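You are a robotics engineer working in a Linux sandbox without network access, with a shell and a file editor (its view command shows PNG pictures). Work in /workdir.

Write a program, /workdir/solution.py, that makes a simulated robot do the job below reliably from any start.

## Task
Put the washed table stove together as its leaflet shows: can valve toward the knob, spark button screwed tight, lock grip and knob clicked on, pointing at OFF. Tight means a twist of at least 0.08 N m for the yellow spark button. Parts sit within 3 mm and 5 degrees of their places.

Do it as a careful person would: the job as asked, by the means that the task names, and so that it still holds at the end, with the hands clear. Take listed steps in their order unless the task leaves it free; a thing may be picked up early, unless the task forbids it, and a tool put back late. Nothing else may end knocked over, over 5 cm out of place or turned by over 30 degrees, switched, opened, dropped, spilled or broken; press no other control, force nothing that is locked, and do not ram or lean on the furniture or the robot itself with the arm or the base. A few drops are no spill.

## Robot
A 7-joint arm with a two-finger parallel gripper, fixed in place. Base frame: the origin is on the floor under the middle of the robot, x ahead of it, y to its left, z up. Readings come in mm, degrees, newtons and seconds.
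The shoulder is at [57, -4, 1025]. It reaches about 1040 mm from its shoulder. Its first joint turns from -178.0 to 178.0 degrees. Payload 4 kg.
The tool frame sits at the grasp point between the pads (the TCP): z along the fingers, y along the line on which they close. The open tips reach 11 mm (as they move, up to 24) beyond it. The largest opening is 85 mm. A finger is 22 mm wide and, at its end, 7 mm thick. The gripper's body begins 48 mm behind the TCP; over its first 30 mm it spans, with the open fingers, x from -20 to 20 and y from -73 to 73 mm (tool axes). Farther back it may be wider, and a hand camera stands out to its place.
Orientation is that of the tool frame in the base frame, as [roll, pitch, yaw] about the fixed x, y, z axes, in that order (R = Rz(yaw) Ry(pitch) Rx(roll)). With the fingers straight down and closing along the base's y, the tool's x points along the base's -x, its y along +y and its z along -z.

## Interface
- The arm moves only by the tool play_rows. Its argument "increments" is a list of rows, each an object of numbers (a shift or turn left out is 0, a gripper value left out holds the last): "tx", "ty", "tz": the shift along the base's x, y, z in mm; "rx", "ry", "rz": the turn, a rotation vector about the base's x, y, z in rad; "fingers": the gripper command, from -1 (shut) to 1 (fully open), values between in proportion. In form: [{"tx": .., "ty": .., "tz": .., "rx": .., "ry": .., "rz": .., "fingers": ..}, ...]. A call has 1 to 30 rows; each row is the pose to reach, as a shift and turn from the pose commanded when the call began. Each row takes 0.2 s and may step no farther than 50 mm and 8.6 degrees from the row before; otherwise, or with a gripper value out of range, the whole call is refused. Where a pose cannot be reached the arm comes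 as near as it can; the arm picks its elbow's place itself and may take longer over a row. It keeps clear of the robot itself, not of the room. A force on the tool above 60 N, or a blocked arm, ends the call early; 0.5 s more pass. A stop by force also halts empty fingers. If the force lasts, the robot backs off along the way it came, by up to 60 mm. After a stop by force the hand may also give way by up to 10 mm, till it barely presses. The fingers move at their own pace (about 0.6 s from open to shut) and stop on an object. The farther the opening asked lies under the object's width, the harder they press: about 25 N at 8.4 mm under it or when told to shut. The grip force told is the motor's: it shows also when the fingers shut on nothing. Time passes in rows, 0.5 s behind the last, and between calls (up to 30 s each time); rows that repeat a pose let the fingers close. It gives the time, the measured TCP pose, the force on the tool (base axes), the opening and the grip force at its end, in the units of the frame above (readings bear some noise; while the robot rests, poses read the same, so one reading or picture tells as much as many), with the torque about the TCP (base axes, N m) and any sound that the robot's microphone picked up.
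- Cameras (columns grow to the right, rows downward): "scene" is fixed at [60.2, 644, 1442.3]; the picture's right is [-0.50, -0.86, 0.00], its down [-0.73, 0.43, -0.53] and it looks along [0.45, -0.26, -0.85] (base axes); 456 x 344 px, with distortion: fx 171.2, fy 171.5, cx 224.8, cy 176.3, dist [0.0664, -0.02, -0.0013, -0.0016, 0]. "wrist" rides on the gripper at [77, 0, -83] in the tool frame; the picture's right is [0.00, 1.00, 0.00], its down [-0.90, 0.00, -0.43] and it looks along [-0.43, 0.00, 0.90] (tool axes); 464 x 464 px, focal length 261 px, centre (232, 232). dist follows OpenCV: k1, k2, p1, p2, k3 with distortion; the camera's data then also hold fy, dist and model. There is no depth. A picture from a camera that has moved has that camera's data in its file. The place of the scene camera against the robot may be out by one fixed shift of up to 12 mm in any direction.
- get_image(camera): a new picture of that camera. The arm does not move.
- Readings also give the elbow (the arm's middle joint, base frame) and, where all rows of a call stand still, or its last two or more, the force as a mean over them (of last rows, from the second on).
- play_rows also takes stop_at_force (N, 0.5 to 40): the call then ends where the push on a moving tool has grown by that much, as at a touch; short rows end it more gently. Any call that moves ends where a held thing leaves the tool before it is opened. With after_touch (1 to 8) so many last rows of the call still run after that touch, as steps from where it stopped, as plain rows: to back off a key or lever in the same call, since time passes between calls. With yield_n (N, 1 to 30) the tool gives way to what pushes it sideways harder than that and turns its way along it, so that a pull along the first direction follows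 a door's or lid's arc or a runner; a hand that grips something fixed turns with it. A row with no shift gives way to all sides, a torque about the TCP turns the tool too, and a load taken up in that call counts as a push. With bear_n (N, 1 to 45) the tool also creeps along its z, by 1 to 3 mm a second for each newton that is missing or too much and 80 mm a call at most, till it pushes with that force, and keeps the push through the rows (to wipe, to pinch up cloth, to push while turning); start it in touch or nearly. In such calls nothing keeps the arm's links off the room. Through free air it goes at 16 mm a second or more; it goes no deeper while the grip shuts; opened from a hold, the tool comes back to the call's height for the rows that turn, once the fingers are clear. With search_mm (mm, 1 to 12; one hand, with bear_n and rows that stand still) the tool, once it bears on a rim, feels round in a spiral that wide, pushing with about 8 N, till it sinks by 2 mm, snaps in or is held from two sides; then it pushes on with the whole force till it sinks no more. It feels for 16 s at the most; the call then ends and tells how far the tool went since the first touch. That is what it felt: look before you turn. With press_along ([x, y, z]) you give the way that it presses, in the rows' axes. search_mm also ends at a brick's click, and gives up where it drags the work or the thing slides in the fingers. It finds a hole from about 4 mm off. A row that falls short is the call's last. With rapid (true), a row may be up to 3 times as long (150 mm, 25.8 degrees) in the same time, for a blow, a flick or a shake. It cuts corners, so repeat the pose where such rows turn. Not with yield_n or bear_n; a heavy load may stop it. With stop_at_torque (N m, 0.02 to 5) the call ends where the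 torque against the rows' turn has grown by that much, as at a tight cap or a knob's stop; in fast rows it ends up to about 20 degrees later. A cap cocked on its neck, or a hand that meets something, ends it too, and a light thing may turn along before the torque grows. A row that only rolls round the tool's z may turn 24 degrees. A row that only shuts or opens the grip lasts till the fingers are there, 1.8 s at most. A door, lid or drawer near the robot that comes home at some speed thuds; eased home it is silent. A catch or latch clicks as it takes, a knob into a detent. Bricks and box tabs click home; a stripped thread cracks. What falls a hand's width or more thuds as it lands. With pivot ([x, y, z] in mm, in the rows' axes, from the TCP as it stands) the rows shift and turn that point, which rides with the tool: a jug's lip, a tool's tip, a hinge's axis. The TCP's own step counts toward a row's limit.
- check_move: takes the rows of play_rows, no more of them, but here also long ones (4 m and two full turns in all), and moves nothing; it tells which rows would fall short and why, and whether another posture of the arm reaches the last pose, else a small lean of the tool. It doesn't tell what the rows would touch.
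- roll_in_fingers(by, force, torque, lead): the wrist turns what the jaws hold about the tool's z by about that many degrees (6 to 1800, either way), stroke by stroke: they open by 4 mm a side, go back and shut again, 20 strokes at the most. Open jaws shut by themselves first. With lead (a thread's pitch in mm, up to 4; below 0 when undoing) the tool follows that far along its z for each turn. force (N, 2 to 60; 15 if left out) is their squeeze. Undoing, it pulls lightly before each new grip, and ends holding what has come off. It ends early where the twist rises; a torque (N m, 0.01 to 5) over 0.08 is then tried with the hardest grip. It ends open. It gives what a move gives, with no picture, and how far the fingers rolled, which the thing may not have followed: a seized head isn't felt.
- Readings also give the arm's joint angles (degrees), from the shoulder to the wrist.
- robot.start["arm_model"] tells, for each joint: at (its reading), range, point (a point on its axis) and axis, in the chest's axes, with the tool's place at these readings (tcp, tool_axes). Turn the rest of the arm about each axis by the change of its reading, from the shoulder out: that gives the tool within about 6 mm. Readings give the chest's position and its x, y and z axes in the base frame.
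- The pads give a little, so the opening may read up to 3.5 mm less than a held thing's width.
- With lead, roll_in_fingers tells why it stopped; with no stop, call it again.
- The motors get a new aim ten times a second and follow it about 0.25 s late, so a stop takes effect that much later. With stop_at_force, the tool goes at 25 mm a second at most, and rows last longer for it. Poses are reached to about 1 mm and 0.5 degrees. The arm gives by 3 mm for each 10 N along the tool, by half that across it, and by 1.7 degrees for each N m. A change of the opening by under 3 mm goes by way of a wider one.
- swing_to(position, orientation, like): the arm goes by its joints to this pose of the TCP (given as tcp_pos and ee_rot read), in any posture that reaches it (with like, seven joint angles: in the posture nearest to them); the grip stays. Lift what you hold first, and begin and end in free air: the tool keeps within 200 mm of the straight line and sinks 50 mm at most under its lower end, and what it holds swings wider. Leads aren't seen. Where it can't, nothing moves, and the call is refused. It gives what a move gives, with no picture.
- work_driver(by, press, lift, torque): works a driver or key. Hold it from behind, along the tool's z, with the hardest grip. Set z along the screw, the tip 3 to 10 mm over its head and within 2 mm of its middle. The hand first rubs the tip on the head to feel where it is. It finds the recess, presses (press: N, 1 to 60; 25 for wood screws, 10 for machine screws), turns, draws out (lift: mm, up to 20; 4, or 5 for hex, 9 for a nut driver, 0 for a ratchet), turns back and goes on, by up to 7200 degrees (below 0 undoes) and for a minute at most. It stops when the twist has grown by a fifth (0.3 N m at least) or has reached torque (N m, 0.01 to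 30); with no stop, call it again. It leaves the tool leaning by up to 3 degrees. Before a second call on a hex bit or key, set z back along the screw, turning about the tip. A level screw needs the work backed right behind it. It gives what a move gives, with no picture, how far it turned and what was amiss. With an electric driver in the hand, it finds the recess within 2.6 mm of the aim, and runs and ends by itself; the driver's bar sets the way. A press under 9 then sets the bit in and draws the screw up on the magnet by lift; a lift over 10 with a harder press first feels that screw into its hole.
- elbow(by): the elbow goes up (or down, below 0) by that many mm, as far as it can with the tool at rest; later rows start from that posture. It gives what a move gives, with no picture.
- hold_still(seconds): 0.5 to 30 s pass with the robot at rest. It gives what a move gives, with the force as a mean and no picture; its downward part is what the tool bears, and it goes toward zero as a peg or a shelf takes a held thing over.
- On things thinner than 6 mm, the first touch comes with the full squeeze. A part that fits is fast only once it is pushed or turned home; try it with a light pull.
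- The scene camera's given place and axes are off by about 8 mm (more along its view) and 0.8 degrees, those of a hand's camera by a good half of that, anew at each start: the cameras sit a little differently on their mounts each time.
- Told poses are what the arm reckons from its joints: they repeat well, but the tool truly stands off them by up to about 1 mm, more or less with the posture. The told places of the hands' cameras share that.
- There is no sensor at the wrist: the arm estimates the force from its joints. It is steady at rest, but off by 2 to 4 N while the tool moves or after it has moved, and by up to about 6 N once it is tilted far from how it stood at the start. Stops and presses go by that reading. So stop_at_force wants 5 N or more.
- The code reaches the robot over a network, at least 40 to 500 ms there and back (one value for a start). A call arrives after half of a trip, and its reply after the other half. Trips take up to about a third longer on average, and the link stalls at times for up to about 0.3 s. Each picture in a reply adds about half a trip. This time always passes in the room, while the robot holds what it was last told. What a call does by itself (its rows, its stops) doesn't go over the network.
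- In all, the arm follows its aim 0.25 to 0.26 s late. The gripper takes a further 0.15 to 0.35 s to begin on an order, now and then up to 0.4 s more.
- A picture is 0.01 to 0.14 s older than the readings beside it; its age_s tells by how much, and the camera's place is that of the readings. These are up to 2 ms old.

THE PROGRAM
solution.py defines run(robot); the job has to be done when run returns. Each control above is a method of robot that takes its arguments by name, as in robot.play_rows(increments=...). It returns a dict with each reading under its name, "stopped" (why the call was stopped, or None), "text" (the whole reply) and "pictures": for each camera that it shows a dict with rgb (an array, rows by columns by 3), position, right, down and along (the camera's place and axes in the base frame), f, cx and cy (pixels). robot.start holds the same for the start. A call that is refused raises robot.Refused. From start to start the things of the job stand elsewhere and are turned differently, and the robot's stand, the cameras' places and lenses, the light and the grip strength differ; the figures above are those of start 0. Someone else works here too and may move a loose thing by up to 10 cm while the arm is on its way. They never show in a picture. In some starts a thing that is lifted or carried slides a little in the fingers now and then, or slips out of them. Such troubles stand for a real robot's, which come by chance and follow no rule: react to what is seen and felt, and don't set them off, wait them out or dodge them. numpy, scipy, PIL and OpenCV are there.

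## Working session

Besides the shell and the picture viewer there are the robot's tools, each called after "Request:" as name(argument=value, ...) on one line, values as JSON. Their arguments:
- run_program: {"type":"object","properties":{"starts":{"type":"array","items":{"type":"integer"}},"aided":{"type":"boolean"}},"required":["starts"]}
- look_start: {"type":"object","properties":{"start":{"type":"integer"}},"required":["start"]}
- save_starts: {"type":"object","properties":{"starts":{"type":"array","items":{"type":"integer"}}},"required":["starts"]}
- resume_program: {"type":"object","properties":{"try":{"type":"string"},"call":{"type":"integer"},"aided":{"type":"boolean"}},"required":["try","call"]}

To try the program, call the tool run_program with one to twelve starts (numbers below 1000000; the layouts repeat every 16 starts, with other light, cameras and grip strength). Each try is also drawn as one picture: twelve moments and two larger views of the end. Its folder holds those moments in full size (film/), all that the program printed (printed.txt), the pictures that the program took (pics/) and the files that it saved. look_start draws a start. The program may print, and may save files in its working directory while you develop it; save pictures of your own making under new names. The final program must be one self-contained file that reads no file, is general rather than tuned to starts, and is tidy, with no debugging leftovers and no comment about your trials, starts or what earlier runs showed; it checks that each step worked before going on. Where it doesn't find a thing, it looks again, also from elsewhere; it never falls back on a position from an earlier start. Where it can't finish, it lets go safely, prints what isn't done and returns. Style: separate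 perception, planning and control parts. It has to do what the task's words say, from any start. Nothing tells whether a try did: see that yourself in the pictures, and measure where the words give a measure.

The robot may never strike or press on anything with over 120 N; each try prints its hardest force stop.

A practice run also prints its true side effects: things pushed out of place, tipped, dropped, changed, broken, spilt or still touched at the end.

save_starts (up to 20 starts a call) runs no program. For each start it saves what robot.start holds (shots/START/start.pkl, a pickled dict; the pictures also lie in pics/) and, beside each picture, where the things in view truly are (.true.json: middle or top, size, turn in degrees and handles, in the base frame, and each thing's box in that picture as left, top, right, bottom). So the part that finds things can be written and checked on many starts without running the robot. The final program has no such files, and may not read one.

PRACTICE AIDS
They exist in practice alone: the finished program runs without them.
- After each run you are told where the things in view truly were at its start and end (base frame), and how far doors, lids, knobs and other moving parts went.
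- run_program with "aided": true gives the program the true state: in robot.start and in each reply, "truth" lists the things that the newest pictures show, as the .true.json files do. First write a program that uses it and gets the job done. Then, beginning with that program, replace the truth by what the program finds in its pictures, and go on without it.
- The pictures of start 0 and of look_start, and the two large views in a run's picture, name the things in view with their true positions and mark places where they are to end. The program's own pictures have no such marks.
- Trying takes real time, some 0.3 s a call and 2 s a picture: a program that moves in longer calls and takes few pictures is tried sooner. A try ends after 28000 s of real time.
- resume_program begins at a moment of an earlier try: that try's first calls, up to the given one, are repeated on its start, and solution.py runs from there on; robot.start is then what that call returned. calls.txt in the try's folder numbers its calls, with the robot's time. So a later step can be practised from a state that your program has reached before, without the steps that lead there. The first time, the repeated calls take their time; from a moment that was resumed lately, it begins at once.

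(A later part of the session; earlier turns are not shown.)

```bash
cd /workdir && cat src/g_hand.py src/h_job.py src/z_debug.py; cat mk.py pr.sh
```

```text
# ======================================================================================
# Control
# ======================================================================================

class Trouble(Exception):
    """A step did not go as planned."""


class Slipped(Trouble):
    """The held part has left the fingers."""


class Hand:
    """Moves the tool through poses and keeps the newest readings."""

    def __init__(self, robot):
        self.robot, self.reading, self.sounds = robot, robot.start, []
        self.held_width = None

    @property
    def pose(self):
        return tool_pose(self.reading)

    @property
    def opening(self):
        return self.reading["width"]

    @property
    def force(self):
        return np.array(self.reading["wrist_force"], float)

    def call(self, control, **arguments):
        """Uses a control of the robot; returns why the robot stopped, or None."""
        self.reading = getattr(self.robot, control)(**arguments)
        self.sounds += str(self.reading.get("heard", "")).replace(",", " ").split()
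        if self.held_width and ("left the tool" in str(self.reading["stopped"]) or self.opening < self.held_width / 2):
            self.held_width = None
            raise Slipped("it slipped out of the fingers")
        return self.reading["stopped"]

    def play(self, poses, opening=None, **options):
        """Plays the poses as rows; returns why the robot stopped, or None."""
        origin = self.pose
        for first in range(0, len(poses), 30):
            rows = []
            for pose in poses[first:first + 30]:
                change = np.r_[pose[:3, 3] - origin[:3, 3], np.radians(rotation_vector(pose @ inverse(origin)))]
                rows.append(dict(zip(("tx", "ty", "tz", "rx", "ry", "rz"), change.tolist())))
                if opening is not None:
                    rows[-1]["fingers"] = float(np.clip(opening / 42.5 - 1, -1, 1))
            stopped = self.call("play_rows", increments=rows, **options)
            origin = poses[first + len(rows) - 1]
            if stopped or (first + 30 < len(poses) and gap(self.pose, origin) > 8):
                return stopped or "a row fell short"
        return None

    def follow(self, poses, opening=None):
        """Plays poses through free air."""
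        stopped = self.play(poses, opening)
        if stopped:
            raise Trouble(stopped)

    def move(self, goal, step=25.0):
        self.follow(between(self.pose, goal, step) + [goal])

    def feel(self, goal, step, force=8.0):
        """Sinks slowly to the goal from right above it, or to a touch; returns why the robot stopped, or None."""
        start = shift(z=self.pose[2, 3] - goal[2, 3]) @ goal
        return self.play(between(start, goal, step), stop_at_force=force)

    def open(self, opening):
        self.held_width = None
        self.play([self.pose] * 3, opening)

    def grip(self, width):
        """Shuts the fingers; returns whether they hold something of about this width."""
        self.play([self.pose] * 3, 0)
        self.held_width = self.opening if max(width - 5, 1.0) < self.opening < width + 5 else None
        return self.held_width is not None

    def swing(self, goal, joints):
        angles = Rotation.from_matrix(goal[:3, :3]).as_euler("xyz", degrees=True)
        return self.call("swing_to", position=goal[:3, 3].tolist(), orientation=angles.tolist(), like=joints.tolist())

    def view(self, camera="wrist"):
        return View(self.robot.get_image(camera=camera)["pictures"][camera], self.pose, self.opening)


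TABLE_GUESS = 740.0
SURVEY = [(220, -20), (470, -20), (470, -210), (220, -210), (-50, -210), (-320, -210), (-320, -20)]
HOPS = [(0, 0), (1.2, 0), (-1.2, 0), (0, 1.1), (0, -1.1), (2.4, 0), (-2.4, 0), (1.2, 1.1), (-1.2, -1.1), (1.2, -1.1),
        (-1.2, 1.1), (0, 2.2), (0, -2.2)]
STEPS = [PAN, HEAD, CAP, RING, SUPPORT, SUPPORT, SUPPORT, SUPPORT, CRADLE, CAN, COVER, BATTERY, BUTTON, LOCK, KNOB]


class Job:
    def __init__(self, robot):
        self.hand, self.arm = Hand(robot), Arm(robot.start)
        self.world = self.planner = None

    # ---- moving about

    def glide(self, goal):
        self.hand.play(through([self.arm.within_reach(pose) for pose in crossing(self.arm, self.hand.pose, goal, 38)]))

    def straighten(self, drift=20):
        if abs(wrap(self.hand.reading["joint angles"][2])) > drift:
            self.hand.swing(self.hand.pose, self.arm.joints(self.hand.pose))

    def travel(self, goal, opening=None):
        """Goes to the lowest clear pose above the goal."""
        hand, widest = self.hand, max(self.hand.opening, opening or 0)
        goal = self.planner.above(goal, widest)
        for drift in (25, 0, 0):
            self.straighten(drift)
            hand.follow(self.planner.route(hand.pose, goal, widest), opening)
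            if gap(hand.pose, goal) < 8 and angle_between(hand.pose, goal) < 3:
                return self.straighten()
        raise Trouble("the arm fell short")

    def rise(self):
        hand = self.hand
        first, last = shift(z=15) @ hand.pose, self.planner.above(hand.pose, hand.opening)
        hand.follow(between(hand.pose, first, 4) + (through([first, last], 25) if last[2, 3] > first[2, 3] else []))

    # ---- looking

    def look(self):
        return self.world.adopt(self.hand.view())

    def look_at_load(self):
        world, view = self.world, self.look()
        world.load.follow(view, world.hiders(self.hand.pose[:3, 3]))
        return world.adopt(view)

    def look_round(self, point, distance=280):
        views = []
        for side, lean in ((-25, 10), (0, 45), (25, 10)):
            self.travel(self.arm.viewpoint(point, distance, side, lean=lean), 85)
            views.append(self.look())
        return views

    def find_stove(self):
        near = reddest_place(self.hand.view("scene"), TABLE_GUESS + 60)
        first = self.arm.viewpoint(near - [0, 0, 60], 370)
        self.hand.swing(first, self.arm.joints(first))
        views = [self.hand.view()]
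        near = reddest_place(views[0], TABLE_GUESS + 60)
        case = find_case(views[0], near - [0, 0, 60])
        for distance, side, roll, lean in ((300, 30, 0, 25), (230, 0, 100, 0), (230, 0, -100, 0), (300, -30, 0, 25)):
            self.glide(self.arm.viewpoint(carry(case, (0, -20, 60)), distance, side, roll, lean))
            views.append(self.hand.view())
        self.world = World(*calibrate(views, case))
        self.planner = Planner(self.arm, self.world)
        return [self.world.adopt(view) for view in views]

    def survey(self):
        views = self.find_stove()
        for x, y in SURVEY:
            self.glide(self.arm.viewpoint(carry(self.world.case.pose, (x, y, 0)), 370))
            views.append(self.look())
        self.world.take_stock(views)
        self.world.map_obstacles(views)

    def look_past_load(self):
        """Views from where the load hides least of the stove."""
        world, start, view, views = self.world, self.hand.pose, self.look(), []
        steps = [np.array([x, y, 110.0]) for x, y in itertools.product(range(-210, 211, 70), repeat=2)]
        steps = sorted((step for step in steps if self.arm.strain(shift(*step) @ start) < 2),
                       key=lambda step: -world.shown(world.case, view, step))
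        while steps and len(views) < 3:
            self.travel(shift(*steps[0]) @ start)
            views.append(self.look_at_load())
            steps = [step for step in steps if np.linalg.norm(step - steps[0]) > 90]
        return views

    def find_stove_again(self):
        world = self.world
        for _ in range(2):
            views = self.look_past_load() if world.load else self.look_round(world.case.middle, 330)
            if world.refit(world.case, views, 5, (1, 1, 0, 0, 0, 0.3)) or world.recover(world.case, views, world.case.middle, 130):
                return
        raise Trouble("the stove is not in sight")

    def review(self, point):
        """Looks afresh at what is round a point, and searches for what is no longer where it was."""
        world, views = self.world, self.look_round(point)
        if sum(world.shown(world.case, view) for view in views) > 300 and not world.refit(world.case, views, 5, (1, 1, 0, 0, 0, 0.3)):
            self.find_stove_again()
        for thing in world.all_but(world.case):
            if not thing.fitted and np.linalg.norm((thing.middle - point)[:2]) < thing.kind.radius + 130:
                thing.lost = not world.refit(thing, views)
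        for thing in sorted((thing for thing in world.things if thing.lost), key=lambda thing: -thing.kind.radius):
            found = world.recover(thing, views, point, 130)
            print("   RECOVER", thing.kind.name, found, thing.middle)

    # ---- handling

    def pick(self, plan):
        hand, world, thing, grip = self.hand, self.world, plan.thing, plan.grip
        self.travel(thing.pose @ grip.tool, grip.wide)
        for height in (12, 6):
            if not world.refit(thing, [self.look()]):
                raise Trouble("it is not where it was")
            tool = thing.pose @ grip.tool
            top = carry(thing.pose, thing.kind.corners)[:, 2].max()
            lowest = carry(tool, (0, 0, tip_reach(grip.wide)))[2] - 11 * np.hypot(*tool[:2, 2])
            hand.move(shift(z=top + height - lowest) @ tool)
        if hand.feel(tool, 4) or not hand.grip(grip.width):
            self.planner.failed.append(tool)
            hand.open(grip.wide)
            raise Trouble("the fingers did not get hold of it")
        view = self.look()
        world.refit(thing, [view], 5, (0.3, 0.3, 0.02, 0.1, 0.1, 0.5))
        world.load = Load(thing, carry(inverse(grip.tool), grip.touch), view)
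        print("   held off", twist_of(world.load.held @ grip.tool))
        self.rise()

    def tool_at(self, seat, height, aside=(0, 0)):
        """The pose that holds the load so far above its seat, and so far along and across the pads."""
        tool = seated(seat, height) @ inverse(self.world.load.held)
        across = unit(tool[:3, 1] * [1, 1, 0])
        return shift(*(aside[0] * np.cross([0, 0, 1], across) + aside[1] * across)) @ tool

    def sight_seat(self, seat, views, anchor):
        """Follows the stove and the bearer of the seat; returns False if the newest view denies the stove's place."""
        world = self.world
        world.place(world.case, anchor)
        shown = [world.shown(world.case, view) for view in views]
        print("   shown", shown)
        if shown[-1] > 30 and not world.refit(world.case, views[-1:], 4, (0.3, 0.3, 0, 0, 0, 0.1), 0.0):
            return False
        if sum(shown) > 150:
            world.refit(world.case, views, 5, (0.3, 0.3, 0, 0, 0, 0.1))
        else:
            world.refit(world.case, views, 0, (0.1, 0.1, 0, 0, 0, 0.03))
        if seat.host is not world.case:
            world.refit(seat.host, views, 3, (0.3, 0.3, 0, 0, 0, 0.2), 0.4)
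        return True

    def approach(self, seat, sure=False):
        """Brings the load right over its seat."""
        self.travel(self.tool_at(seat, seat.entry + 15))
        views, anchor = [], self.world.case.pose
        for height in (seat.entry + 12, seat.entry + 4):
            views.append(self.look_at_load())
            if seat.host and not self.sight_seat(seat, views, anchor) and not sure:
                self.rise()
                self.find_stove_again()
                return self.approach(seat, True)
            self.hand.move(self.tool_at(seat, height))

    def insert(self, plan, hops):
        """Sinks the load into its seat, a little aside each time that it meets a rim; returns whether it is in."""
        hand, load, seat, kind = self.hand, self.world.load, plan.seat, plan.thing.kind
        depth = plan.drop or (-6 if kind in (LOCK, KNOB) else -2)
        for aside in hops:
            if any(aside):
                raised = shift(z=self.tool_at(seat, seat.entry + 8)[2, 3] - hand.pose[2, 3]) @ hand.pose
                hand.play(between(hand.pose, raised, 10) + between(raised, self.tool_at(seat, seat.entry + 4, aside), 2))
            stopped = hand.feel(self.tool_at(seat, depth, aside), 1.5)
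            self.look_at_load()
            short = (carry(hand.pose @ load.held, kind.corners) - carry(seated(seat, plan.drop), kind.corners))[:, 2].max()
            print("   HOP", aside, bool(stopped), twist_of(inverse(seated(seat, plan.drop)) @ hand.pose @ load.held), short.round(1))
            if kind in (LOCK, KNOB):
                if "snap" in hand.sounds:
                    return True
            elif short < (9.0 if kind is BUTTON else 3.5):
                return True
        return False

    def put(self, plan):
        hand, world, seat = self.hand, self.world, plan.seat
        self.approach(seat)
        hand.sounds.clear()
        if not self.insert(plan, HOPS[:5]):
            self.rise()
            self.find_stove_again()
            self.approach(seat, True)
            if not self.insert(plan, HOPS):
                raise Trouble("it does not go in")
        hand.open(plan.grip.loose)
        plan.thing.pose, world.load = seated(seat), None
        if plan.thing.kind is BUTTON and seat.host:
            self.screw(plan)
        self.rise()
        hand.open(85)

    def screw(self, plan):
        hand = self.hand
        tool = plan.thing.pose @ plan.grip.tool
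        for tips in (81, 79.5, 78.5, 78.5, 78.5):
            hand.open(plan.grip.loose + 4)
            tool = flat(*tool[:2, 3], self.world.table + tips + tip_reach(plan.grip.width), yaw_of(hand.pose) + 180) @ DOWN
            hand.move(tool)
            stopped = hand.call("roll_in_fingers", by=800, force=25, torque=0.15, lead=1.5)
            if stopped and hand.reading["fingers rolled"] < 60:
                return
        raise Trouble("it does not get tight")

    def check(self, plan):
        """Sees whether the part sits in its seat."""
        world, thing, seat, views = self.world, plan.thing, plan.seat, [self.look()]
        if not seat.host:
            if not world.refit(thing, views, 6, (2, 2, 0, 0, 0, 3)):
                raise Trouble("it did not stay where it was put")
            return
        for spread in ((0.5, 0.5, 0.15, 0.3, 0.3, 1), (2, 2, 2, 3, 3, 3)):
            world.refit(world.case, views, 5, (0.5, 0.5, 0, 0, 0, 0.2), 0.5)
            thing.pose = seated(seat)
            seen = world.refit(thing, views, 6, spread)
            off, angle = thing.kind.astray(thing.pose, seated(seat))
            print("   rests", seen, twist_of(inverse(seated(seat)) @ thing.pose), round(off, 1), round(angle, 1), self.hand.sounds)
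            if seen and off < 2.7 and angle < 4.0 and "pop" not in self.hand.sounds:
                thing.fitted = True
                return
            if len(views) == 1:
                views += self.look_round(thing.middle, 200)
        raise Trouble("it does not sit in its place")

    def let_go(self):
        """Puts a held part back where it stood, and draws the hand clear."""
        hand, world = self.hand, self.world
        if world.load:
            back = world.load.thing.pose @ inverse(world.load.held)
            self.rise()
            self.travel(back)
            hand.feel(shift(z=-2) @ back, 4)
            hand.open(min(hand.opening + 8, 85))
            world.load = None
        self.rise()

    def step(self, kind):
        world = self.world
        for _ in range(6):
            plan = self.planner.next_move(kind)
            if not plan:
                raise Trouble("no grip reaches it")
            thing = plan.thing
            print("PLAN", kind.name, round(plan.cost, 2), "tilt", round(tilt_of(plan.thing.pose @ plan.grip.tool @ DOWN)),
                  "width", plan.grip.width, "drop", plan.drop, "" if plan.seat.host else "DETOUR")
            try:
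                self.pick(plan)
                self.put(plan)
                self.check(plan)
            except Trouble as trouble:
                print(f"TROUBLE {kind.name}: {trouble}")
                if isinstance(trouble, Slipped):
                    if world.load:
                        thing.pose = self.hand.pose @ world.load.held
                    thing.lost, world.load = True, None
                    print("   at", thing.middle - [0, 0, world.table], "stove frame", carry(inverse(world.case.pose), thing.middle))
                self.let_go()
                self.review(np.r_[thing.middle[:2], world.table + 40])
            if thing.fitted:
                return
        raise Trouble("too many attempts")


# ---------------------------------------------------------------- development only
import pickle, time, traceback, base64, zlib
np.set_printoptions(precision=1, suppress=True, linewidth=220)
KEY={'pan':PAN,'burner head':HEAD,'burner cap':CAP,'wind ring':RING,'pot support':SUPPORT,'cradle':CRADLE,'gas can':CAN,'can cover':COVER,'battery':BATTERY,'spark':BUTTON,'lock grip':LOCK,'gas knob':KNOB,'stove case':CASE,'drying':STAND}
KINDS={k.name:k for k in KEY.values()}
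LOG=dict(calls=0,shots=[],truth=None,job=None,tag='')
def twist_of(p): return np.r_[p[:3,3],rotation_vector(p)]
def state(job):
    w=job.world
    if w is None: return None
    return dict(mount=w.mount,case=w.case.pose,table=w.table,things=[(t.kind.name,t.pose,t.fitted) for t in w.things],lost=[t.lost for t in w.things],
                load=w.things.index(w.load.thing) if w.load else None,held=w.load.held if w.load else None)
_call=Hand.call
def call(self,control,**a):
    try: return _call(self,control,**a)
    finally: logcall(self,control,a)
def logcall(self,control,a):
    LOG['calls']+=1; d=self.reading; r=d['stopped']
    extra={k:v for k,v in d.items() if k not in('t','tcp_pos','ee_rot','wrist_force','moment','width','finger_force','joint angles','elbow',"joints allow a turn about the tool's z of",'stopped','text','pictures','truth','chest position','chest axes','mean force')}
    print(f" #{LOG['calls']} {control[:5]}{len(a.get('increments',[])) or ''} t={d['t']:.0f} z={d['tcp_pos'][2]:.1f} F={np.array(d['wrist_force'])} w={d['width']}/{d['finger_force']} q3={d['joint angles'][2]:.0f}",(r or '')[:60],{k:str(v)[:300] for k,v in extra.items() if k[:7]!='stopped'} or '')
Hand.call=call
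def view(self,camera='wrist'):
    L=self.robot.get_image(camera=camera); LOG['calls']+=1; pic=L['pictures'][camera]; LOG['truth']=L.get('truth')
    LOG['shots'].append(dict(pic,tag=f"#{LOG['calls']} {LOG['tag']}",truth=L.get('truth'),state=state(LOG['job']),**{k:self.reading[k] for k in('tcp_pos','ee_rot','width','joint angles')}))
    print(f" #{LOG['calls']} pic {len(LOG['shots'])-1}")
    return View(pic,self.pose,self.opening)
Hand.view=view
def truth_of(thing):
    c=[t for t in LOG['truth'] or [] for k,K in KEY.items() if k in t['name'] and K is thing.kind]
    return min(c,key=lambda t:np.linalg.norm(thing.middle-t['centre'])) if c else None
_refit=World.refit
def refit(self,thing,views,*a,**k):
    global settle
    old=thing.pose; keep=settle; got=[]
    def spy(*a,**k): r=keep(*a,**k); got.append(r[1]); return r
    settle=spy; r=_refit(self,thing,views,*a,**k); settle=keep; t=truth_of(thing)
    print('   refit',thing.kind.name,r,np.round(got[-1],2).tolist(),twist_of(inverse(old)@thing.pose),*(('err',thing.middle-t['centre'],'tilt',t['tilt']) if t else ()))
    return r
World.refit=refit
RESUME=None
FIRST,LAST=0,15
OUT=[]
_print=print
def print(*a,**k):
    if 'file' in k: return
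    OUT.append(' '.join(map(str,a)))
    if OUT[-1][:7] in ('TROUBLE','   RECO'): _print(OUT[-1][:120])
def run(robot):
    try: run1(robot)
    finally:
        open('log.txt','w').write('\n'.join(OUT)+'\n')
def run1(robot):
    states={}; t0=time.process_time()
    if RESUME:
        s=pickle.loads(zlib.decompress(base64.b64decode(RESUME))); job=Job.__new__(Job); job.hand=Hand(robot); job.arm=Arm.__new__(Arm); job.arm.__dict__.update(s['arm'])
        w=job.world=World(s['mount'],s['case']); w.table=s['table']; w.corner,w.room=s['corner'],s['room'].astype(float); LOG['calls']=s['calls']
        for k,p,f in s['things']: w.things.append(Thing(KINDS[k],p)); w.things[-1].fitted=f
        job.planner=Planner(job.arm,w); w.ground=s['ground'] if 'ground' in s else ConvexHull(np.concatenate([carry(t.pose,t.kind.corners)[:,:2] for t in w.all_but()])).equations
    else: job=Job(robot)
    LOG['job']=job
    try:
        if not RESUME:
            job.survey(); w=job.world
            print('mount',twist_of(w.mount),'case',twist_of(w.case.pose),'missing',[k.name for k in w.missing()])
        for i in range(FIRST,LAST):
            states[i]=dict(state(job),calls=LOG['calls'],arm=job.arm.__dict__,ground=job.world.ground,corner=job.world.corner,room=np.clip(job.world.room,-100,100).astype(np.int8))
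            LOG['tag']=STEPS[i].name; print('STEP',i,'calls',LOG['calls']); 
            try: job.step(STEPS[i])
            except Trouble as e:
                print('FAILED',STEPS[i].name,e); _print('FAILED',STEPS[i].name,e)
                print('TRUTH',[(t['name'],t['centre'],t['tilt'],t['yaw']) for t in LOG['truth'] or [] for k,K in KEY.items() if k in t['name'] and K is STEPS[i]])
                if STEPS[i] in (PAN,HEAD): break
    except Exception:
        print(traceback.format_exc()); _print('EXC',LOG['tag'],traceback.format_exc().strip().split('\n')[-1][:200])
        try:
            LOG['tag']='post'; p=job.hand.pose[:3,3].copy(); job.look(); job.hand.view('scene'); job.rise(); job.look_round(np.r_[p[:2],760])
        except Exception: print(traceback.format_exc()); _print('EXC',LOG['tag'],traceback.format_exc().strip().split('\n')[-1][:200])
    print('cpu',time.process_time()-t0)
    pickle.dump(LOG['shots'],open('shots.pkl','wb')); pickle.dump(states,open('states.pkl','wb'))
# mk.py [final] | [first last [run]] : builds solution.py
import sys,glob,pickle,base64,zlib
a=sys.argv[1:]
files=sorted(glob.glob('/workdir/src/[a-y]_*.py')); s=''.join(open(f).read() for f in files)
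if a[:1]!=['final']:
    d=open('/workdir/src/z_debug.py').read()
    if len(a)>=2: d=d.replace('FIRST,LAST=0,15',f'FIRST,LAST={a[0]},{a[1]}')
    if len(a)>=3:
        st=pickle.load(open(f'/workdir/runs/{a[2]}/states.pkl','rb'))[int(a[0])]; print('resume at call',st['calls'])
        d=d.replace('RESUME=None','RESUME='+repr(base64.b64encode(zlib.compress(pickle.dumps(st)))))
    s+=d
compile(s,'solution.py','exec'); open('/workdir/solution.py','w').write(s); print(s.count('\n'),'lines')
#!/bin/bash
# pr.sh run [all]: condensed log
f=$(ls -d /workdir/runs/$1* | head -1)/log.txt
if [ -n "$2" ]; then cut -c1-${W:-200} $f; else grep -v -E "pic [0-9]+$|elbow|play_[0-9]+ .*q3=-?[0-9]+ *$" $f | cut -c1-${W:-200}; fi
```

```bash
cd /workdir && ls -la --time-style=full-iso runs/016_start*/ runs/017_start2 runs/015_start8 | head -80; tail -3 runs/016_start4/calls.txt; tail -2 runs/016_start1/calls.txt;  tail -2 runs/016_start2/calls.txt; tail -2 runs/016_start3/calls.txt; cat runs/016_start4/printed.txt | tail; cat tmp/dev.py tmp/o.py tmp/sub.py tmp/t13.py
```

```text
runs/015_start8:
total 848
drwxr-xr-x  3 agent agent   4096 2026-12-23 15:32:23.793461808 +0000 .
drwxr-xr-x 34 agent agent   4096 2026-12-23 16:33:18.721615967 +0000 ..
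-rw-r--r--  1 agent agent   8940 1970-01-01 00:00:00.000000000 +0000 calls.txt
drwxr-xr-x  2 agent agent   4096 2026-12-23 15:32:23.781461807 +0000 film
-rw-r--r--  1 agent agent 799459 1970-01-01 00:00:00.000000000 +0000 film.png
-rw-r--r--  1 agent agent   1004 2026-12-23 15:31:03.788695403 +0000 printed.txt
-rw-r--r--  1 agent agent  34905 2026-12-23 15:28:31.320365799 +0000 solution.py

runs/016_start1/:
total 16720
drwxr-xr-x  4 agent agent     4096 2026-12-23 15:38:13.493476558 +0000 .
drwxr-xr-x 34 agent agent     4096 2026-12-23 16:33:18.721615967 +0000 ..
-rw-r--r--  1 agent agent     1074 1970-01-01 00:00:00.000000000 +0000 calls.txt
drwxr-xr-x  2 agent agent     4096 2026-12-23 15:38:13.481476557 +0000 film
-rw-r--r--  1 agent agent  1353205 1970-01-01 00:00:00.000000000 +0000 film.png
-rw-r--r--  1 agent agent     3641 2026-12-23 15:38:01.100004457 +0000 log.txt
drwxr-xr-x  2 agent agent     4096 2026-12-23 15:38:01.082478815 +0000 pics
-rw-r--r--  1 agent agent      125 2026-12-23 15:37:36.821475011 +0000 printed.txt
-rw-r--r--  1 agent agent 15226323 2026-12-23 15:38:01.094647703 +0000 shots.pkl
-rw-r--r--  1 agent agent    79650 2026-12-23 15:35:34.758347965 +0000 solution.py
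-rw-r--r--  1 agent agent   423703 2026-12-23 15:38:01.099831647 +0000 states.pkl

runs/016_start2/:
total 14204
drwxr-xr-x  4 agent agent     4096 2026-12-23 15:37:28.969474680 +0000 .
drwxr-xr-x 34 agent agent     4096 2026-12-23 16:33:18.721615967 +0000 ..
-rw-r--r--  1 agent agent      826 1970-01-01 00:00:00.000000000 +0000 calls.txt
drwxr-xr-x  2 agent agent     4096 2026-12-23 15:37:28.961474679 +0000 film
-rw-r--r--  1 agent agent  1376243 1970-01-01 00:00:00.000000000 +0000 film.png
-rw-r--r--  1 agent agent     2724 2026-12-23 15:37:18.718595594 +0000 log.txt
drwxr-xr-x  2 agent agent     4096 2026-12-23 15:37:18.701020661 +0000 pics
-rw-r--r--  1 agent agent      124 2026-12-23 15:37:08.666604314 +0000 printed.txt
-rw-r--r--  1 agent agent 12630033 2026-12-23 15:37:18.713474247 +0000 shots.pkl
-rw-r--r--  1 agent agent    79650 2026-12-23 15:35:34.671063703 +0000 solution.py
-rw-r--r--  1 agent agent   423775 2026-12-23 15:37:18.718407153 +0000 states.pkl

runs/016_start3/:
total 28948
drwxr-xr-x  4 agent agent     4096 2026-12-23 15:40:38.937482692 +0000 .
drwxr-xr-x 34 agent agent     4096 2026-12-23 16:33:18.721615967 +0000 ..
-rw-r--r--  1 agent agent     2232 1970-01-01 00:00:00.000000000 +0000 calls.txt
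drwxr-xr-x  2 agent agent     4096 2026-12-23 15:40:38.925482692 +0000 film
-rw-r--r--  1 agent agent  1567665 1970-01-01 00:00:00.000000000 +0000 film.png
-rw-r--r--  1 agent agent     9104 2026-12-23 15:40:11.591318882 +0000 log.txt
drwxr-xr-x  2 agent agent     4096 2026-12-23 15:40:11.569024846 +0000 pics
-rw-r--r--  1 agent agent      125 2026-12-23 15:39:52.342679404 +0000 printed.txt
-rw-r--r--  1 agent agent 26265889 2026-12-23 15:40:11.585481539 +0000 shots.pkl
-rw-r--r--  1 agent agent    79650 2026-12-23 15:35:34.791716719 +0000 solution.py
-rw-r--r--  1 agent agent  1683876 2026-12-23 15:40:11.590832601 +0000 states.pkl

runs/016_start4/:
total 89344
drwxr-xr-x  4 agent agent     4096 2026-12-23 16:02:24.329537752 +0000 .
drwxr-xr-x 34 agent agent     4096 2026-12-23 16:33:18.721615967 +0000 ..
-rw-r--r--  1 agent agent     8273 1970-01-01 00:00:00.000000000 +0000 calls.txt
drwxr-xr-x  2 agent agent     4096 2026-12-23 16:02:24.077537741 +0000 film
-rw-r--r--  1 agent agent  1388044 1970-01-01 00:00:00.000000000 +0000 film.png
-rw-r--r--  1 agent agent    36833 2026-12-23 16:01:13.749894087 +0000 log.txt
drwxr-xr-x  2 agent agent    12288 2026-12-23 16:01:13.577076214 +0000 pics
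-rw-r--r--  1 agent agent        0 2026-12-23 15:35:35.133469878 +0000 printed.txt
-rw-r--r--  1 agent agent 83621153 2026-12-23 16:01:13.741534774 +0000 shots.pkl
-rw-r--r--  1 agent agent    79650 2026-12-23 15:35:34.634815547 +0000 solution.py
-rw-r--r--  1 agent agent  6316688 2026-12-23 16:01:13.747126385 +0000 states.pkl

runs/017_start2:
total 116600
drwxr-xr-x  4 agent agent      4096 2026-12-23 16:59:04.365681159 +0000 .
drwxr-xr-x 34 agent agent      4096 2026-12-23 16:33:18.721615967 +0000 ..
-rw-r--r--  1 agent agent     10780 1970-01-01 00:00:00.000000000 +0000 calls.txt
drwxr-xr-x  2 agent agent      4096 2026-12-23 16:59:04.233681154 +0000 film
-rw-r--r--  1 agent agent   1339724 1970-01-01 00:00:00.000000000 +0000 film.png
-rw-r--r--  1 agent agent     51502 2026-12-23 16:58:10.954223330 +0000 log.txt
drwxr-xr-x  2 agent agent     16384 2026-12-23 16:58:10.799774310 +0000 pics
-rw-r--r--  1 agent agent       398 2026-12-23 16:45:14.437646154 +0000 printed.txt
-rw-r--r--  1 agent agent 111546760 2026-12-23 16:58:10.945678906 +0000 shots.pkl
-rw-r--r--  1 agent agent     87591 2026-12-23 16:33:18.731190620 +0000 solution.py
-rw-r--r--  1 agent agent   6314816 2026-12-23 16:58:10.951464718 +0000 states.pkl
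381 795.4 s play_rows
382 797.6 s play_rows
383 797.9 s get_image
53 123.2 s swing_to
54 123.6 s get_image
41 83.4 s play_rows
42 83.7 s get_image
108 225.5 s swing_to
109 225.8 s get_image
import pickle,sys,os,glob
for f in ('a_geo','b_shape','c_see','d_find','e_arm','f_plan'): exec(open(f'/workdir/src/{f}.py').read())
np.set_printoptions(precision=2,suppress=True,linewidth=200)
def tool_of(s):
    T=shift(*s['tcp_pos']); T[:3,:3]=Rotation.from_euler('xyz',s['ee_rot'],degrees=True).as_matrix(); return T
def loadv(run):
    V=[]
    for s in pickle.load(open(f'/workdir/runs/{run}/shots.pkl','rb')):
        v=View(s,tool_of(s),s['width']); v.tag=s.get('tag'); v.truth=s.get('truth'); V.append(v)
    return V
def tpose(v,name,i=0):
    t=[t for t in v.truth if name in t['name']][i]; return flat(t['centre'][0],t['centre'][1],740,t['yaw'])
def overlay(v,cam,items,sc=3,crop=None,gam=.75,size=None):
    P=[Trace(v,cam,s,p,[],2).pixels for s,p in items]; A=np.concatenate(P)
    if not len(A): A=np.array([[0.,0],[463,463]])
    if crop is None:
        c=(A.min(0)+A.max(0))/2; r=(A.max(0)-A.min(0)).max()/2+10
    else: c=np.array(crop[:2]);r=crop[2]
    if size: sc=size/(2*r)
    n=int(size or 2*r*sc); M=np.array([[sc,0,-(c[0]-r)*sc],[0,sc,-(c[1]-r)*sc]])
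    im=cv2.warpAffine((255*(v.colour[:,:,::-1]/255)**gam).astype(np.uint8),M,(n,n),flags=cv2.INTER_CUBIC)
    for q in A: cv2.circle(im,tuple(((M@[*q,1])*16).astype(int).tolist()),14,(0,255,0),-1,cv2.LINE_AA,4)
    return im
def sheet(ims,cols,fn='/workdir/tmp/v.png'):
    ims=list(ims)
    while len(ims)%cols: ims.append(ims[0]*0)
    cv2.imwrite(fn,np.vstack([np.hstack(ims[i:i+cols]) for i in range(0,len(ims),cols)]))
class Frozen:
    "keeps the sample counts of a shape builder fixed while its dimensions change"
    def __init__(s,build,d):
        s.build=build; s.counts=[]; old=Shape.count
        def rec(self,l): n=old(self,l); s.counts.append(n); return n
        Shape.count=rec; s.full=build(d); Shape.count=old
    def __call__(s,d):
        it=iter(s.counts); old=Shape.count,Shape.solid
        Shape.count=lambda self,l: next(it); Shape.solid=lambda self,c: self
        r=s.build(d); Shape.count,Shape.solid=old; return r
def dimfit(build,dims,free,obs,poses,mounts,fitmount=False,reaches=(5,3,2,1.5,1.5),psig=(3,3,.3,.05,.05,2),dsig=3.,verbose=True,viewsig=.3):
    "obs: (view,pose key,mount key)"
    dims=dict(dims); pk=list(poses); mk=list(mounts) if fitmount else []; poses=dict(poses); mounts=dict(mounts)
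    sig=np.r_[[dsig]*len(free),np.tile(psig,len(pk)),np.tile([5,5,5,.6,.6,.6],len(mk)),[viewsig]*3*len(obs)]; x=np.zeros(len(sig))
    def un(x):
        d=dict(dims); d.update({k:dims[k]+x[i] for i,k in enumerate(free)}); o=len(free)
        P={k:poses[k]@twist(x[o+6*i:o+6*i+6]) for i,k in enumerate(pk)}; o+=6*len(pk)
        M=dict(mounts); M.update({k:mounts[k]@twist(x[o+6*i:o+6*i+6]) for i,k in enumerate(mk)}); o+=6*len(mk)
        return d,P,M,[shift(*x[o+3*i:o+3*i+3])@v.told@M[m] for i,(v,p,m) in enumerate(obs)]
    for r in reaches:
        d,P,M,C=un(x); F=Frozen(build,d)
        T=[Trace(v,c,F.full,P[p],[],r+1) for (v,p,m),c in zip(obs,C)]
        eyes=[(inverse(P[p])@c)[:3,3] for (v,p,m),c in zip(obs,C)]
        def off(x,sh=None):
            d,P,M,C=un(x); sh=sh or F(d)
            return np.concatenate([t.offsets(inverse(c)@P[p],sh.edges_from(e)[0][t.keep]) for t,(v,p,m),c,e in zip(T,obs,C,eyes)])
        J=np.array([off(x+.02*e,None if i<len(free) else F.full)/.02 for i,e in enumerate(np.eye(len(x)))]).T
        dx=np.zeros(len(x)); sp=np.cumsum([len(t.points) for t in T])[:-1]
        for it in range(8):
            e=J@dx; pw=[t.peaks(a,r/2) for t,a in zip(T,np.split(e,sp))]; y=np.concatenate([a for a,b in pw]); w=np.concatenate([b for a,b in pw])
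            w=w/(1+((y-e)/(r/3))**2)**2/.5**2
            Hs=J.T@(J*w[:,None])+np.diag(1/sig**2); dx=np.linalg.solve(Hs,J.T@(w*y)-x/sig**2)
        x=x+dx
    d,P,M,C=un(x); sd=np.sqrt(np.diag(np.linalg.inv(Hs)))
    if verbose:
        print('rms',np.sqrt((w*(y-e)**2).sum()/w.sum()),'n',len(y),'inl',np.mean(abs(y-e)<.6))
        print(' '.join(f'{k}={d[k]:.2f}({sd[i]:.2f})' for i,k in enumerate(free)))
        for k in pk: print(k,P[k][:3,3],rotation_vector(P[k]))
        for k in mk: print('mount',k,M[k][:3,3],rotation_vector(M[k]))
    return d,P,M,C
def rect(v,cam,plane,r,size=450,grid=10,gam=.75):
    g=(np.arange(size)+.5)/size*2*r-r; X,Y=np.meshgrid(g,-g)
    px=v.pixels(carry(inverse(cam)@plane,np.stack([X,Y,X*0],-1))).astype(np.float32)
    im=cv2.remap((255*(v.colour[:,:,::-1]/255)**gam).astype(np.uint8),px[...,0],px[...,1],cv2.INTER_CUBIC)
    for a in np.arange(-(r//grid)*grid,r,grid):
        for b in np.arange(-(r//grid)*grid,r,grid):
            cv2.circle(im,(int((a+r)/2/r*size),int((r-b)/2/r*size)),3 if a==0 and b==0 else 1,(0,0,255),-1)
    return im
def side(cam,p):
    d=p-cam[:3,3]; return shift(*p)@turn(z=np.degrees(np.arctan2(d[1],d[0]))-90)@turn(x=90)

def survey(n): return loadv(glob.glob(f'/workdir/runs/00[678]_start{n}')[0].split('/')[-1])
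KEY={'pan':PAN,'burner head':HEAD,'burner cap':CAP,'wind ring':RING,'pot support':SUPPORT,'cradle':CRADLE,'gas can':CAN,'can cover':COVER,'battery':BATTERY,'spark':BUTTON,'lock grip':LOCK,'gas knob':KNOB,'stove case':CASE,'drying':STAND}
def truths(V):
    out=[]
    for v in V:
        for t in v.truth:
            for k,K in KEY.items():
                if k in t['name'] and not any(K is K2 and np.linalg.norm(np.subtract(t['centre'],t2['centre']))<5 for K2,t2 in out): out.append((K,t))
    return out
KINDS={k.name:k for k in KEY.values()}
def world_of(n):
    m,c,th,corner,room=pickle.load(open('/workdir/tmp/worlds.pkl','rb'))[n]
    W=World(m,c); W.things=[Thing(KINDS[k],p) for k,p in th]; W.corner,W.room=corner,room
    return W,Planner(Arm(pickle.load(open(f'/workdir/shots/{n}/start.pkl','rb'))),W)
def twist_of(p): return np.r_[p[:3,3],rotation_vector(p)].round(1)+0.0
# o.py run idx,idx,.. cols size [cx,cy,r] : believed state AFTER the picture was used, laid over it
from dev import *
def world_at(S,i,after=True):
    st=S[min(i+after,len(S)-1)]['state'] or S[-1]['state']; W=World(st['mount'],st['case']); W.table=st['table']
    for k,p,f in st['things']: W.things.append(Thing(KINDS[k],p)); W.things[-1].fitted=f
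    v=W.adopt(View(S[i],tool_of(S[i]),S[i]['width']))
    s0=S[i]['state']
    if s0 and s0['load'] is not None: W.things[s0['load']].fitted=False; W.things[s0['load']].pose=v.tool@(st['held'] if st['load']==s0['load'] else s0['held'])
    return W,v
if __name__=='__main__':
    S=pickle.load(open(glob.glob(f'/workdir/runs/{sys.argv[1]}*')[0]+'/shots.pkl','rb')); size=int(sys.argv[4]); ims=[]
    cx,cy,r=map(float,sys.argv[5].split(',')) if len(sys.argv)>5 else (232,232,232)
    for i in map(int,sys.argv[2].split(',')):
        W,v=world_at(S,i); sc=size/(2*r); M=np.array([[sc,0,-(cx-r)*sc],[0,sc,-(cy-r)*sc]])
        im=cv2.warpAffine((255*(v.colour[:,:,::-1]/255)**.6).astype(np.uint8),M,(size,size),flags=cv2.INTER_CUBIC)
        for k,t in enumerate(W.all_but()):
            for q in Trace(v,v.camera,t.kind.shape,t.pose,W.hiders(t.middle,t),1).pixels:
                cv2.circle(im,tuple(((M@[*q,1])*16).astype(int).tolist()),16,[(255,255,0),(0,255,0),(255,0,255)][0 if k==0 else 1+(t.kind is SUPPORT)],-1,cv2.LINE_AA,4)
        cv2.putText(im,f"{i} {S[i]['tag']}",(5,16),0,0.5,(0,255,255),1); ims.append(im)
    sheet(ims,int(sys.argv[3]))
def sub(p,a,b):
    p='/workdir/src/'+p; s=open(p).read(); assert s.count(a)==1,(p,a[:80],s.count(a)); open(p,'w').write(s.replace(a,b))
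def cut(p,a,b,new):
    "replaces from marker a up to (not including) marker b"
    p='/workdir/src/'+p; s=open(p).read(); assert s.count(a)==1,(p,a,s.count(a)); i=s.index(a); j=s.index(b,i) if b else len(s); open(p,'w').write(s[:i]+new+s[j:])
from o import *
np.set_printoptions(precision=1,suppress=True,linewidth=200,sign=' ',floatmode='fixed')
def twist_of(p): return np.r_[p[:3,3],rotation_vector(p)].round(1)+0.0
import time
for run in sys.argv[1].split(','):
  S=pickle.load(open(glob.glob(f'/workdir/runs/{run}*')[0]+'/shots.pkl','rb'))
  for i in range(13,len(S)-1):
    a,b=S[i]['state'],S[i+1]['state']
    if a and a['load'] is None and b['load'] is not None:
        k=b['load']; kind=KINDS[b['things'][k][0]]
        if len(sys.argv)>2 and not any(w in kind.name for w in sys.argv[2].split(',')): continue
        v=View(S[i],tool_of(S[i]),S[i]['width']); v.camera=v.told@b['mount']
        L=Load(Thing(kind,b['things'][k][1]),np.array([0,0,12.]),v); print(run,i,kind.name,len(L.imprint.points))
        for j in range(i+1,min(i+5,len(S))):
            if S[j]['state']['load']!=k: break
            W,v=world_at(S,j,False); t=time.time()
            L.follow(v,W.hiders(v.tool[:3,3],W.things[k]))
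```

```bash
cd /workdir && W=170 ./pr.sh 017 | grep -E "STEP|PLAN|TROUBLE|RECOVER|FAILED|HOP|rests|   at |EXC|TRUTH" | head -150
```

```text
STEP 0 calls 25
PLAN drip pan 0.21 tilt 15 width 79 drop 0 
   HOP (0, 0) False [ 0.1  0.8 -0.2  0.2 -0.1  0.2] 0.3
   rests True [ 0.3  1.1  0.   0.  -0.3  0.2] 1.1 0.4 []
STEP 1 calls 45
PLAN burner head 0.0 tilt 0 width 53.5 drop 0 
   HOP (0, 0) False [ 0.1  0.1 -0.3 -0.   0.   0.1] -0.3
   rests True [-0.2 -0.2 -0.1 -0.1  0.1  0. ] 0.3 0.1 []
STEP 2 calls 66
PLAN burner cap 0.0 tilt 0 width 51.5 drop 0 
   HOP (0, 0) False [-0.3  0.5  0.2 -0.  -0.1  0. ] 0.2
   rests True [-0.   0.2 -0.   0.   0.   0. ] 0.2 0.0 []
STEP 3 calls 87
PLAN wind ring 0.32 tilt 0 width 2.6 drop 4 
   HOP (0, 0) False [ 0.1  0.6 -0.7  0.3 -0.1 -0.1] -0.5
   rests True [ 0.   0.6 -0.  -0.1  0.  -0. ] 0.6 0.1 []
STEP 4 calls 107
PLAN pot support 0.09 tilt 10 width 11.5 drop 0 
TROUBLE pot support: it slipped out of the fingers
   at [156.7 533.3  75.4] stove frame [-104.5 -155.1   75.4]
FAILED pot support stopped in row 2: the held thing left the tool; the commanded pose is now the measured one
TRUTH [('pot support', [218.0, 360.0, 764.0], 0, -126.0), ('pot support', [155.0, 533.0, 764.0], 0, 165.0), ('pot support', [288.0, 364.0, 764.0], 0, -160.0), ('pot suppo
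STEP 5 calls 118
PLAN pot support 0.29 tilt 10 width 11.5 drop 0 
   HOP (0, 0) False [-0.   0.5  0.5  0.   0.1 -0.1] 0.6
   rests True [-0.1  0.1  0.  -0.  -0.   0.6] 0.1 0.6 []
STEP 6 calls 138
PLAN pot support 0.05 tilt 5 width 11.5 drop 0 
   HOP (0, 0) False [-0.3  0.5  0.6  0.2  0.1  0.1] 0.7
   rests True [ 0.6  0.2  0.  -0.   0.1 -0.5] 0.6 0.5 []
STEP 7 calls 160
PLAN pot support 0.02 tilt 5 width 11.5 drop 0 
   HOP (0, 0) True [-0.5  0.   4.  -0.   0.4 -0.2] 4.2
   HOP (1.2, 0) True [ 1.3  0.   4.   0.3  0.2 -0.1] 4.1
   HOP (-1.2, 0) True [ 0.2 -0.2  3.8 -0.2  0.  -0.2] 3.8
   HOP (0, 1.1) True [-0.7 -1.1 16.2  0.5  0.1  0.4] 16.3
   HOP (0, -1.1) True [ 0.3  1.8  4.1  0.4  0.2 -0.1] 4.2
   HOP (0, 0) True [ 2.2  0.1  6.4 -0.1 -1.9  0.3] 7.4
   HOP (1.2, 0) True [-0.8 -0.  15.4 -0.1  1.  -0.1] 15.9
   HOP (-1.2, 0) True [-1.   0.4 15.7 -0.2 -0.2 -0.2] 15.9
   HOP (0, 1.1) True [-0.4 -0.8 15.5  0.2  0.1  0.2] 15.5
   HOP (0, -1.1) True [ 0.   0.6 15.6 -0.1  0.2  0.1] 15.7
   HOP (2.4, 0) True [ 2.6  0.   4.6  0.3 -0.1  0.2] 4.7
   HOP (-2.4, 0) True [-2.6 -0.5 15.7 -0.   0.2  0.1] 15.8
   HOP (1.2, 1.1) True [ 1.3 -0.8 15.6  0.1 -0.1 -0.3] 15.7
   HOP (-1.2, -1.1) True [-1.6  0.8 15.6 -0.   0.2 -0.2] 15.8
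   HOP (1.2, -1.1) True [ 1.9  0.9 15.5 -0.4  0.  -0.3] 15.5
   HOP (-1.2, 1.1) True [-0.8 -1.2 15.7 -0.4 -0.  -0.3] 15.7
   HOP (0, 2.2) True [-0.1 -2.5 16.6  0.   0.   0.1] 16.6
   HOP (0, -2.2) True [-0.   2.4 16.6  0.  -0.   0.1] 16.6
TROUBLE pot support: it does not go in
FAILED pot support it slipped out of the fingers
TRUTH [('pot support', [384.0, 603.0, 826.0], 0, -3.0), ('pot support', [131.0, 502.0, 746.0], 90, 161.0), ('pot support', [321.0, 674.0, 826.0], 0, 87.0), ('pot support'
STEP 8 calls 243
PLAN can cradle 0.66 tilt 5 width 76 drop 8 
   HOP (0, 0) False [ 0.1 -0.3 -0.4 -0.2 -0.1  0.1] -0.1
   rests True [-0.7 -0.5 -0.1 -0.   0.1  0.2] 0.8 0.3 []
STEP 9 calls 265
PLAN gas can 1.0 tilt 70 width 65 drop 10 
TROUBLE gas can: the fingers did not get hold of it
   RECOVER pot support True [309.8 329.2 763.7]
   RECOVER pot support False [156.7 533.3 815.1]
PLAN gas can 1.48 tilt 70 width 65 drop 10 
   HOP (0, 0) False [-1.2 -1.   2.  -0.3  0.1 -0. ] 0.9
   rests True [ 0.5  1.6 -0.1  0.3 -0.1 -0. ] 1.4 0.3 []
STEP 10 calls 315
PLAN can cover 0.14 tilt 15 width 12 drop 0 
   HOP (0, 0) True [-3.  -2.2  6.3  0.6  2.3 -1. ] 9.0
   HOP (1.2, 0) True [ 0.2 -0.8  4.   4.  -0.3  0.3] 9.2
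   HOP (-1.2, 0) True [ 0.8  0.1  9.2 -0.1 -0.5  0.3] 9.7
   HOP (0, 1.1) True [-1.7 -0.2  9.2 -0.2  0.1 -0. ] 9.4
   HOP (0, -1.1) True [ 1.2 -0.4  9.   0.1  0.  -0.1] 9.1
   HOP (0, 0) False [-0.2 -0.6 -1.2 -0.5 -0.1 -0. ] -0.6
   rests True [-0.2 -0.3 -0.2 -0.2 -0.  -0.1] 0.3 0.3 []
STEP 11 calls 363
PLAN battery 0.03 tilt 5 width 14 drop 0 
   HOP (0, 0) False [-0.7 -0.2  0.5  0.1  0.3  0.1] 0.6
   rests True [-0.6  0.  -0.  -0.  -0.1  0. ] 0.6 0.1 []
STEP 12 calls 384
PLAN spark button 0.09 tilt 0 width 27.6 drop 0 
   HOP (0, 0) True [-0.3  1.1 10.7 -0.  -2.9  0.2] 11.4
   HOP (1.2, 0) True [-0.4  0.8 10.8 -0.1 -4.1  0.2] 11.8
   HOP (-1.2, 0) True [ 1.  -0.1 10.4 -0.1  0.1 -0.1] 10.5
   HOP (0, 1.1) True [ 0.2  1.3 11.1  0.2 -0.3 -0.1] 11.1
   HOP (0, -1.1) True [-0.1 -1.2 11.3 -0.3 -0.5 -0. ] 11.5
   HOP (0, 0) True [-0.5  0.4  7.4  0.4 -0.2  0.5] 7.5
   rests True [ 0.2 -0.1  0.1 -0.1  0.  -0. ] 0.2 0.1 []
STEP 13 calls 441
PLAN lock grip 0.02 tilt 5 width 19.6 drop 0 
   HOP (0, 0) True [ 0.3 -0.  12.5  0.1 -4.  -0.2] 13.1
   HOP (1.2, 0) True [-1.1 -0.  12.3 -0.   0.1  0.2] 12.3
   HOP (-1.2, 0) True [ 1.6 -0.8 -0.6 -0.3 -0.  -0.2] -0.6
   rests True [ 0.5  0.3  0.  -0.  -0.  -0. ] 0.6 0.0 ['snap']
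STEP 14 calls 469
PLAN gas knob 0.06 tilt 5 width 34 drop 0 
   HOP (0, 0) True [ 0.3 -0.1 11.2 -0.1 -0.3 -0.2] 11.3
   HOP (1.2, 0) True [-1.3 -0.4 12.3 -0.2  0.4 -0.2] 12.5
   HOP (-1.2, 0) True [ 1.2  0.4 -1.   0.1 -0.5 -0.1] -0.9
   rests True [0.4 0.2 0.  0.  0.  0.1] 0.5 0.1 ['snap']
```

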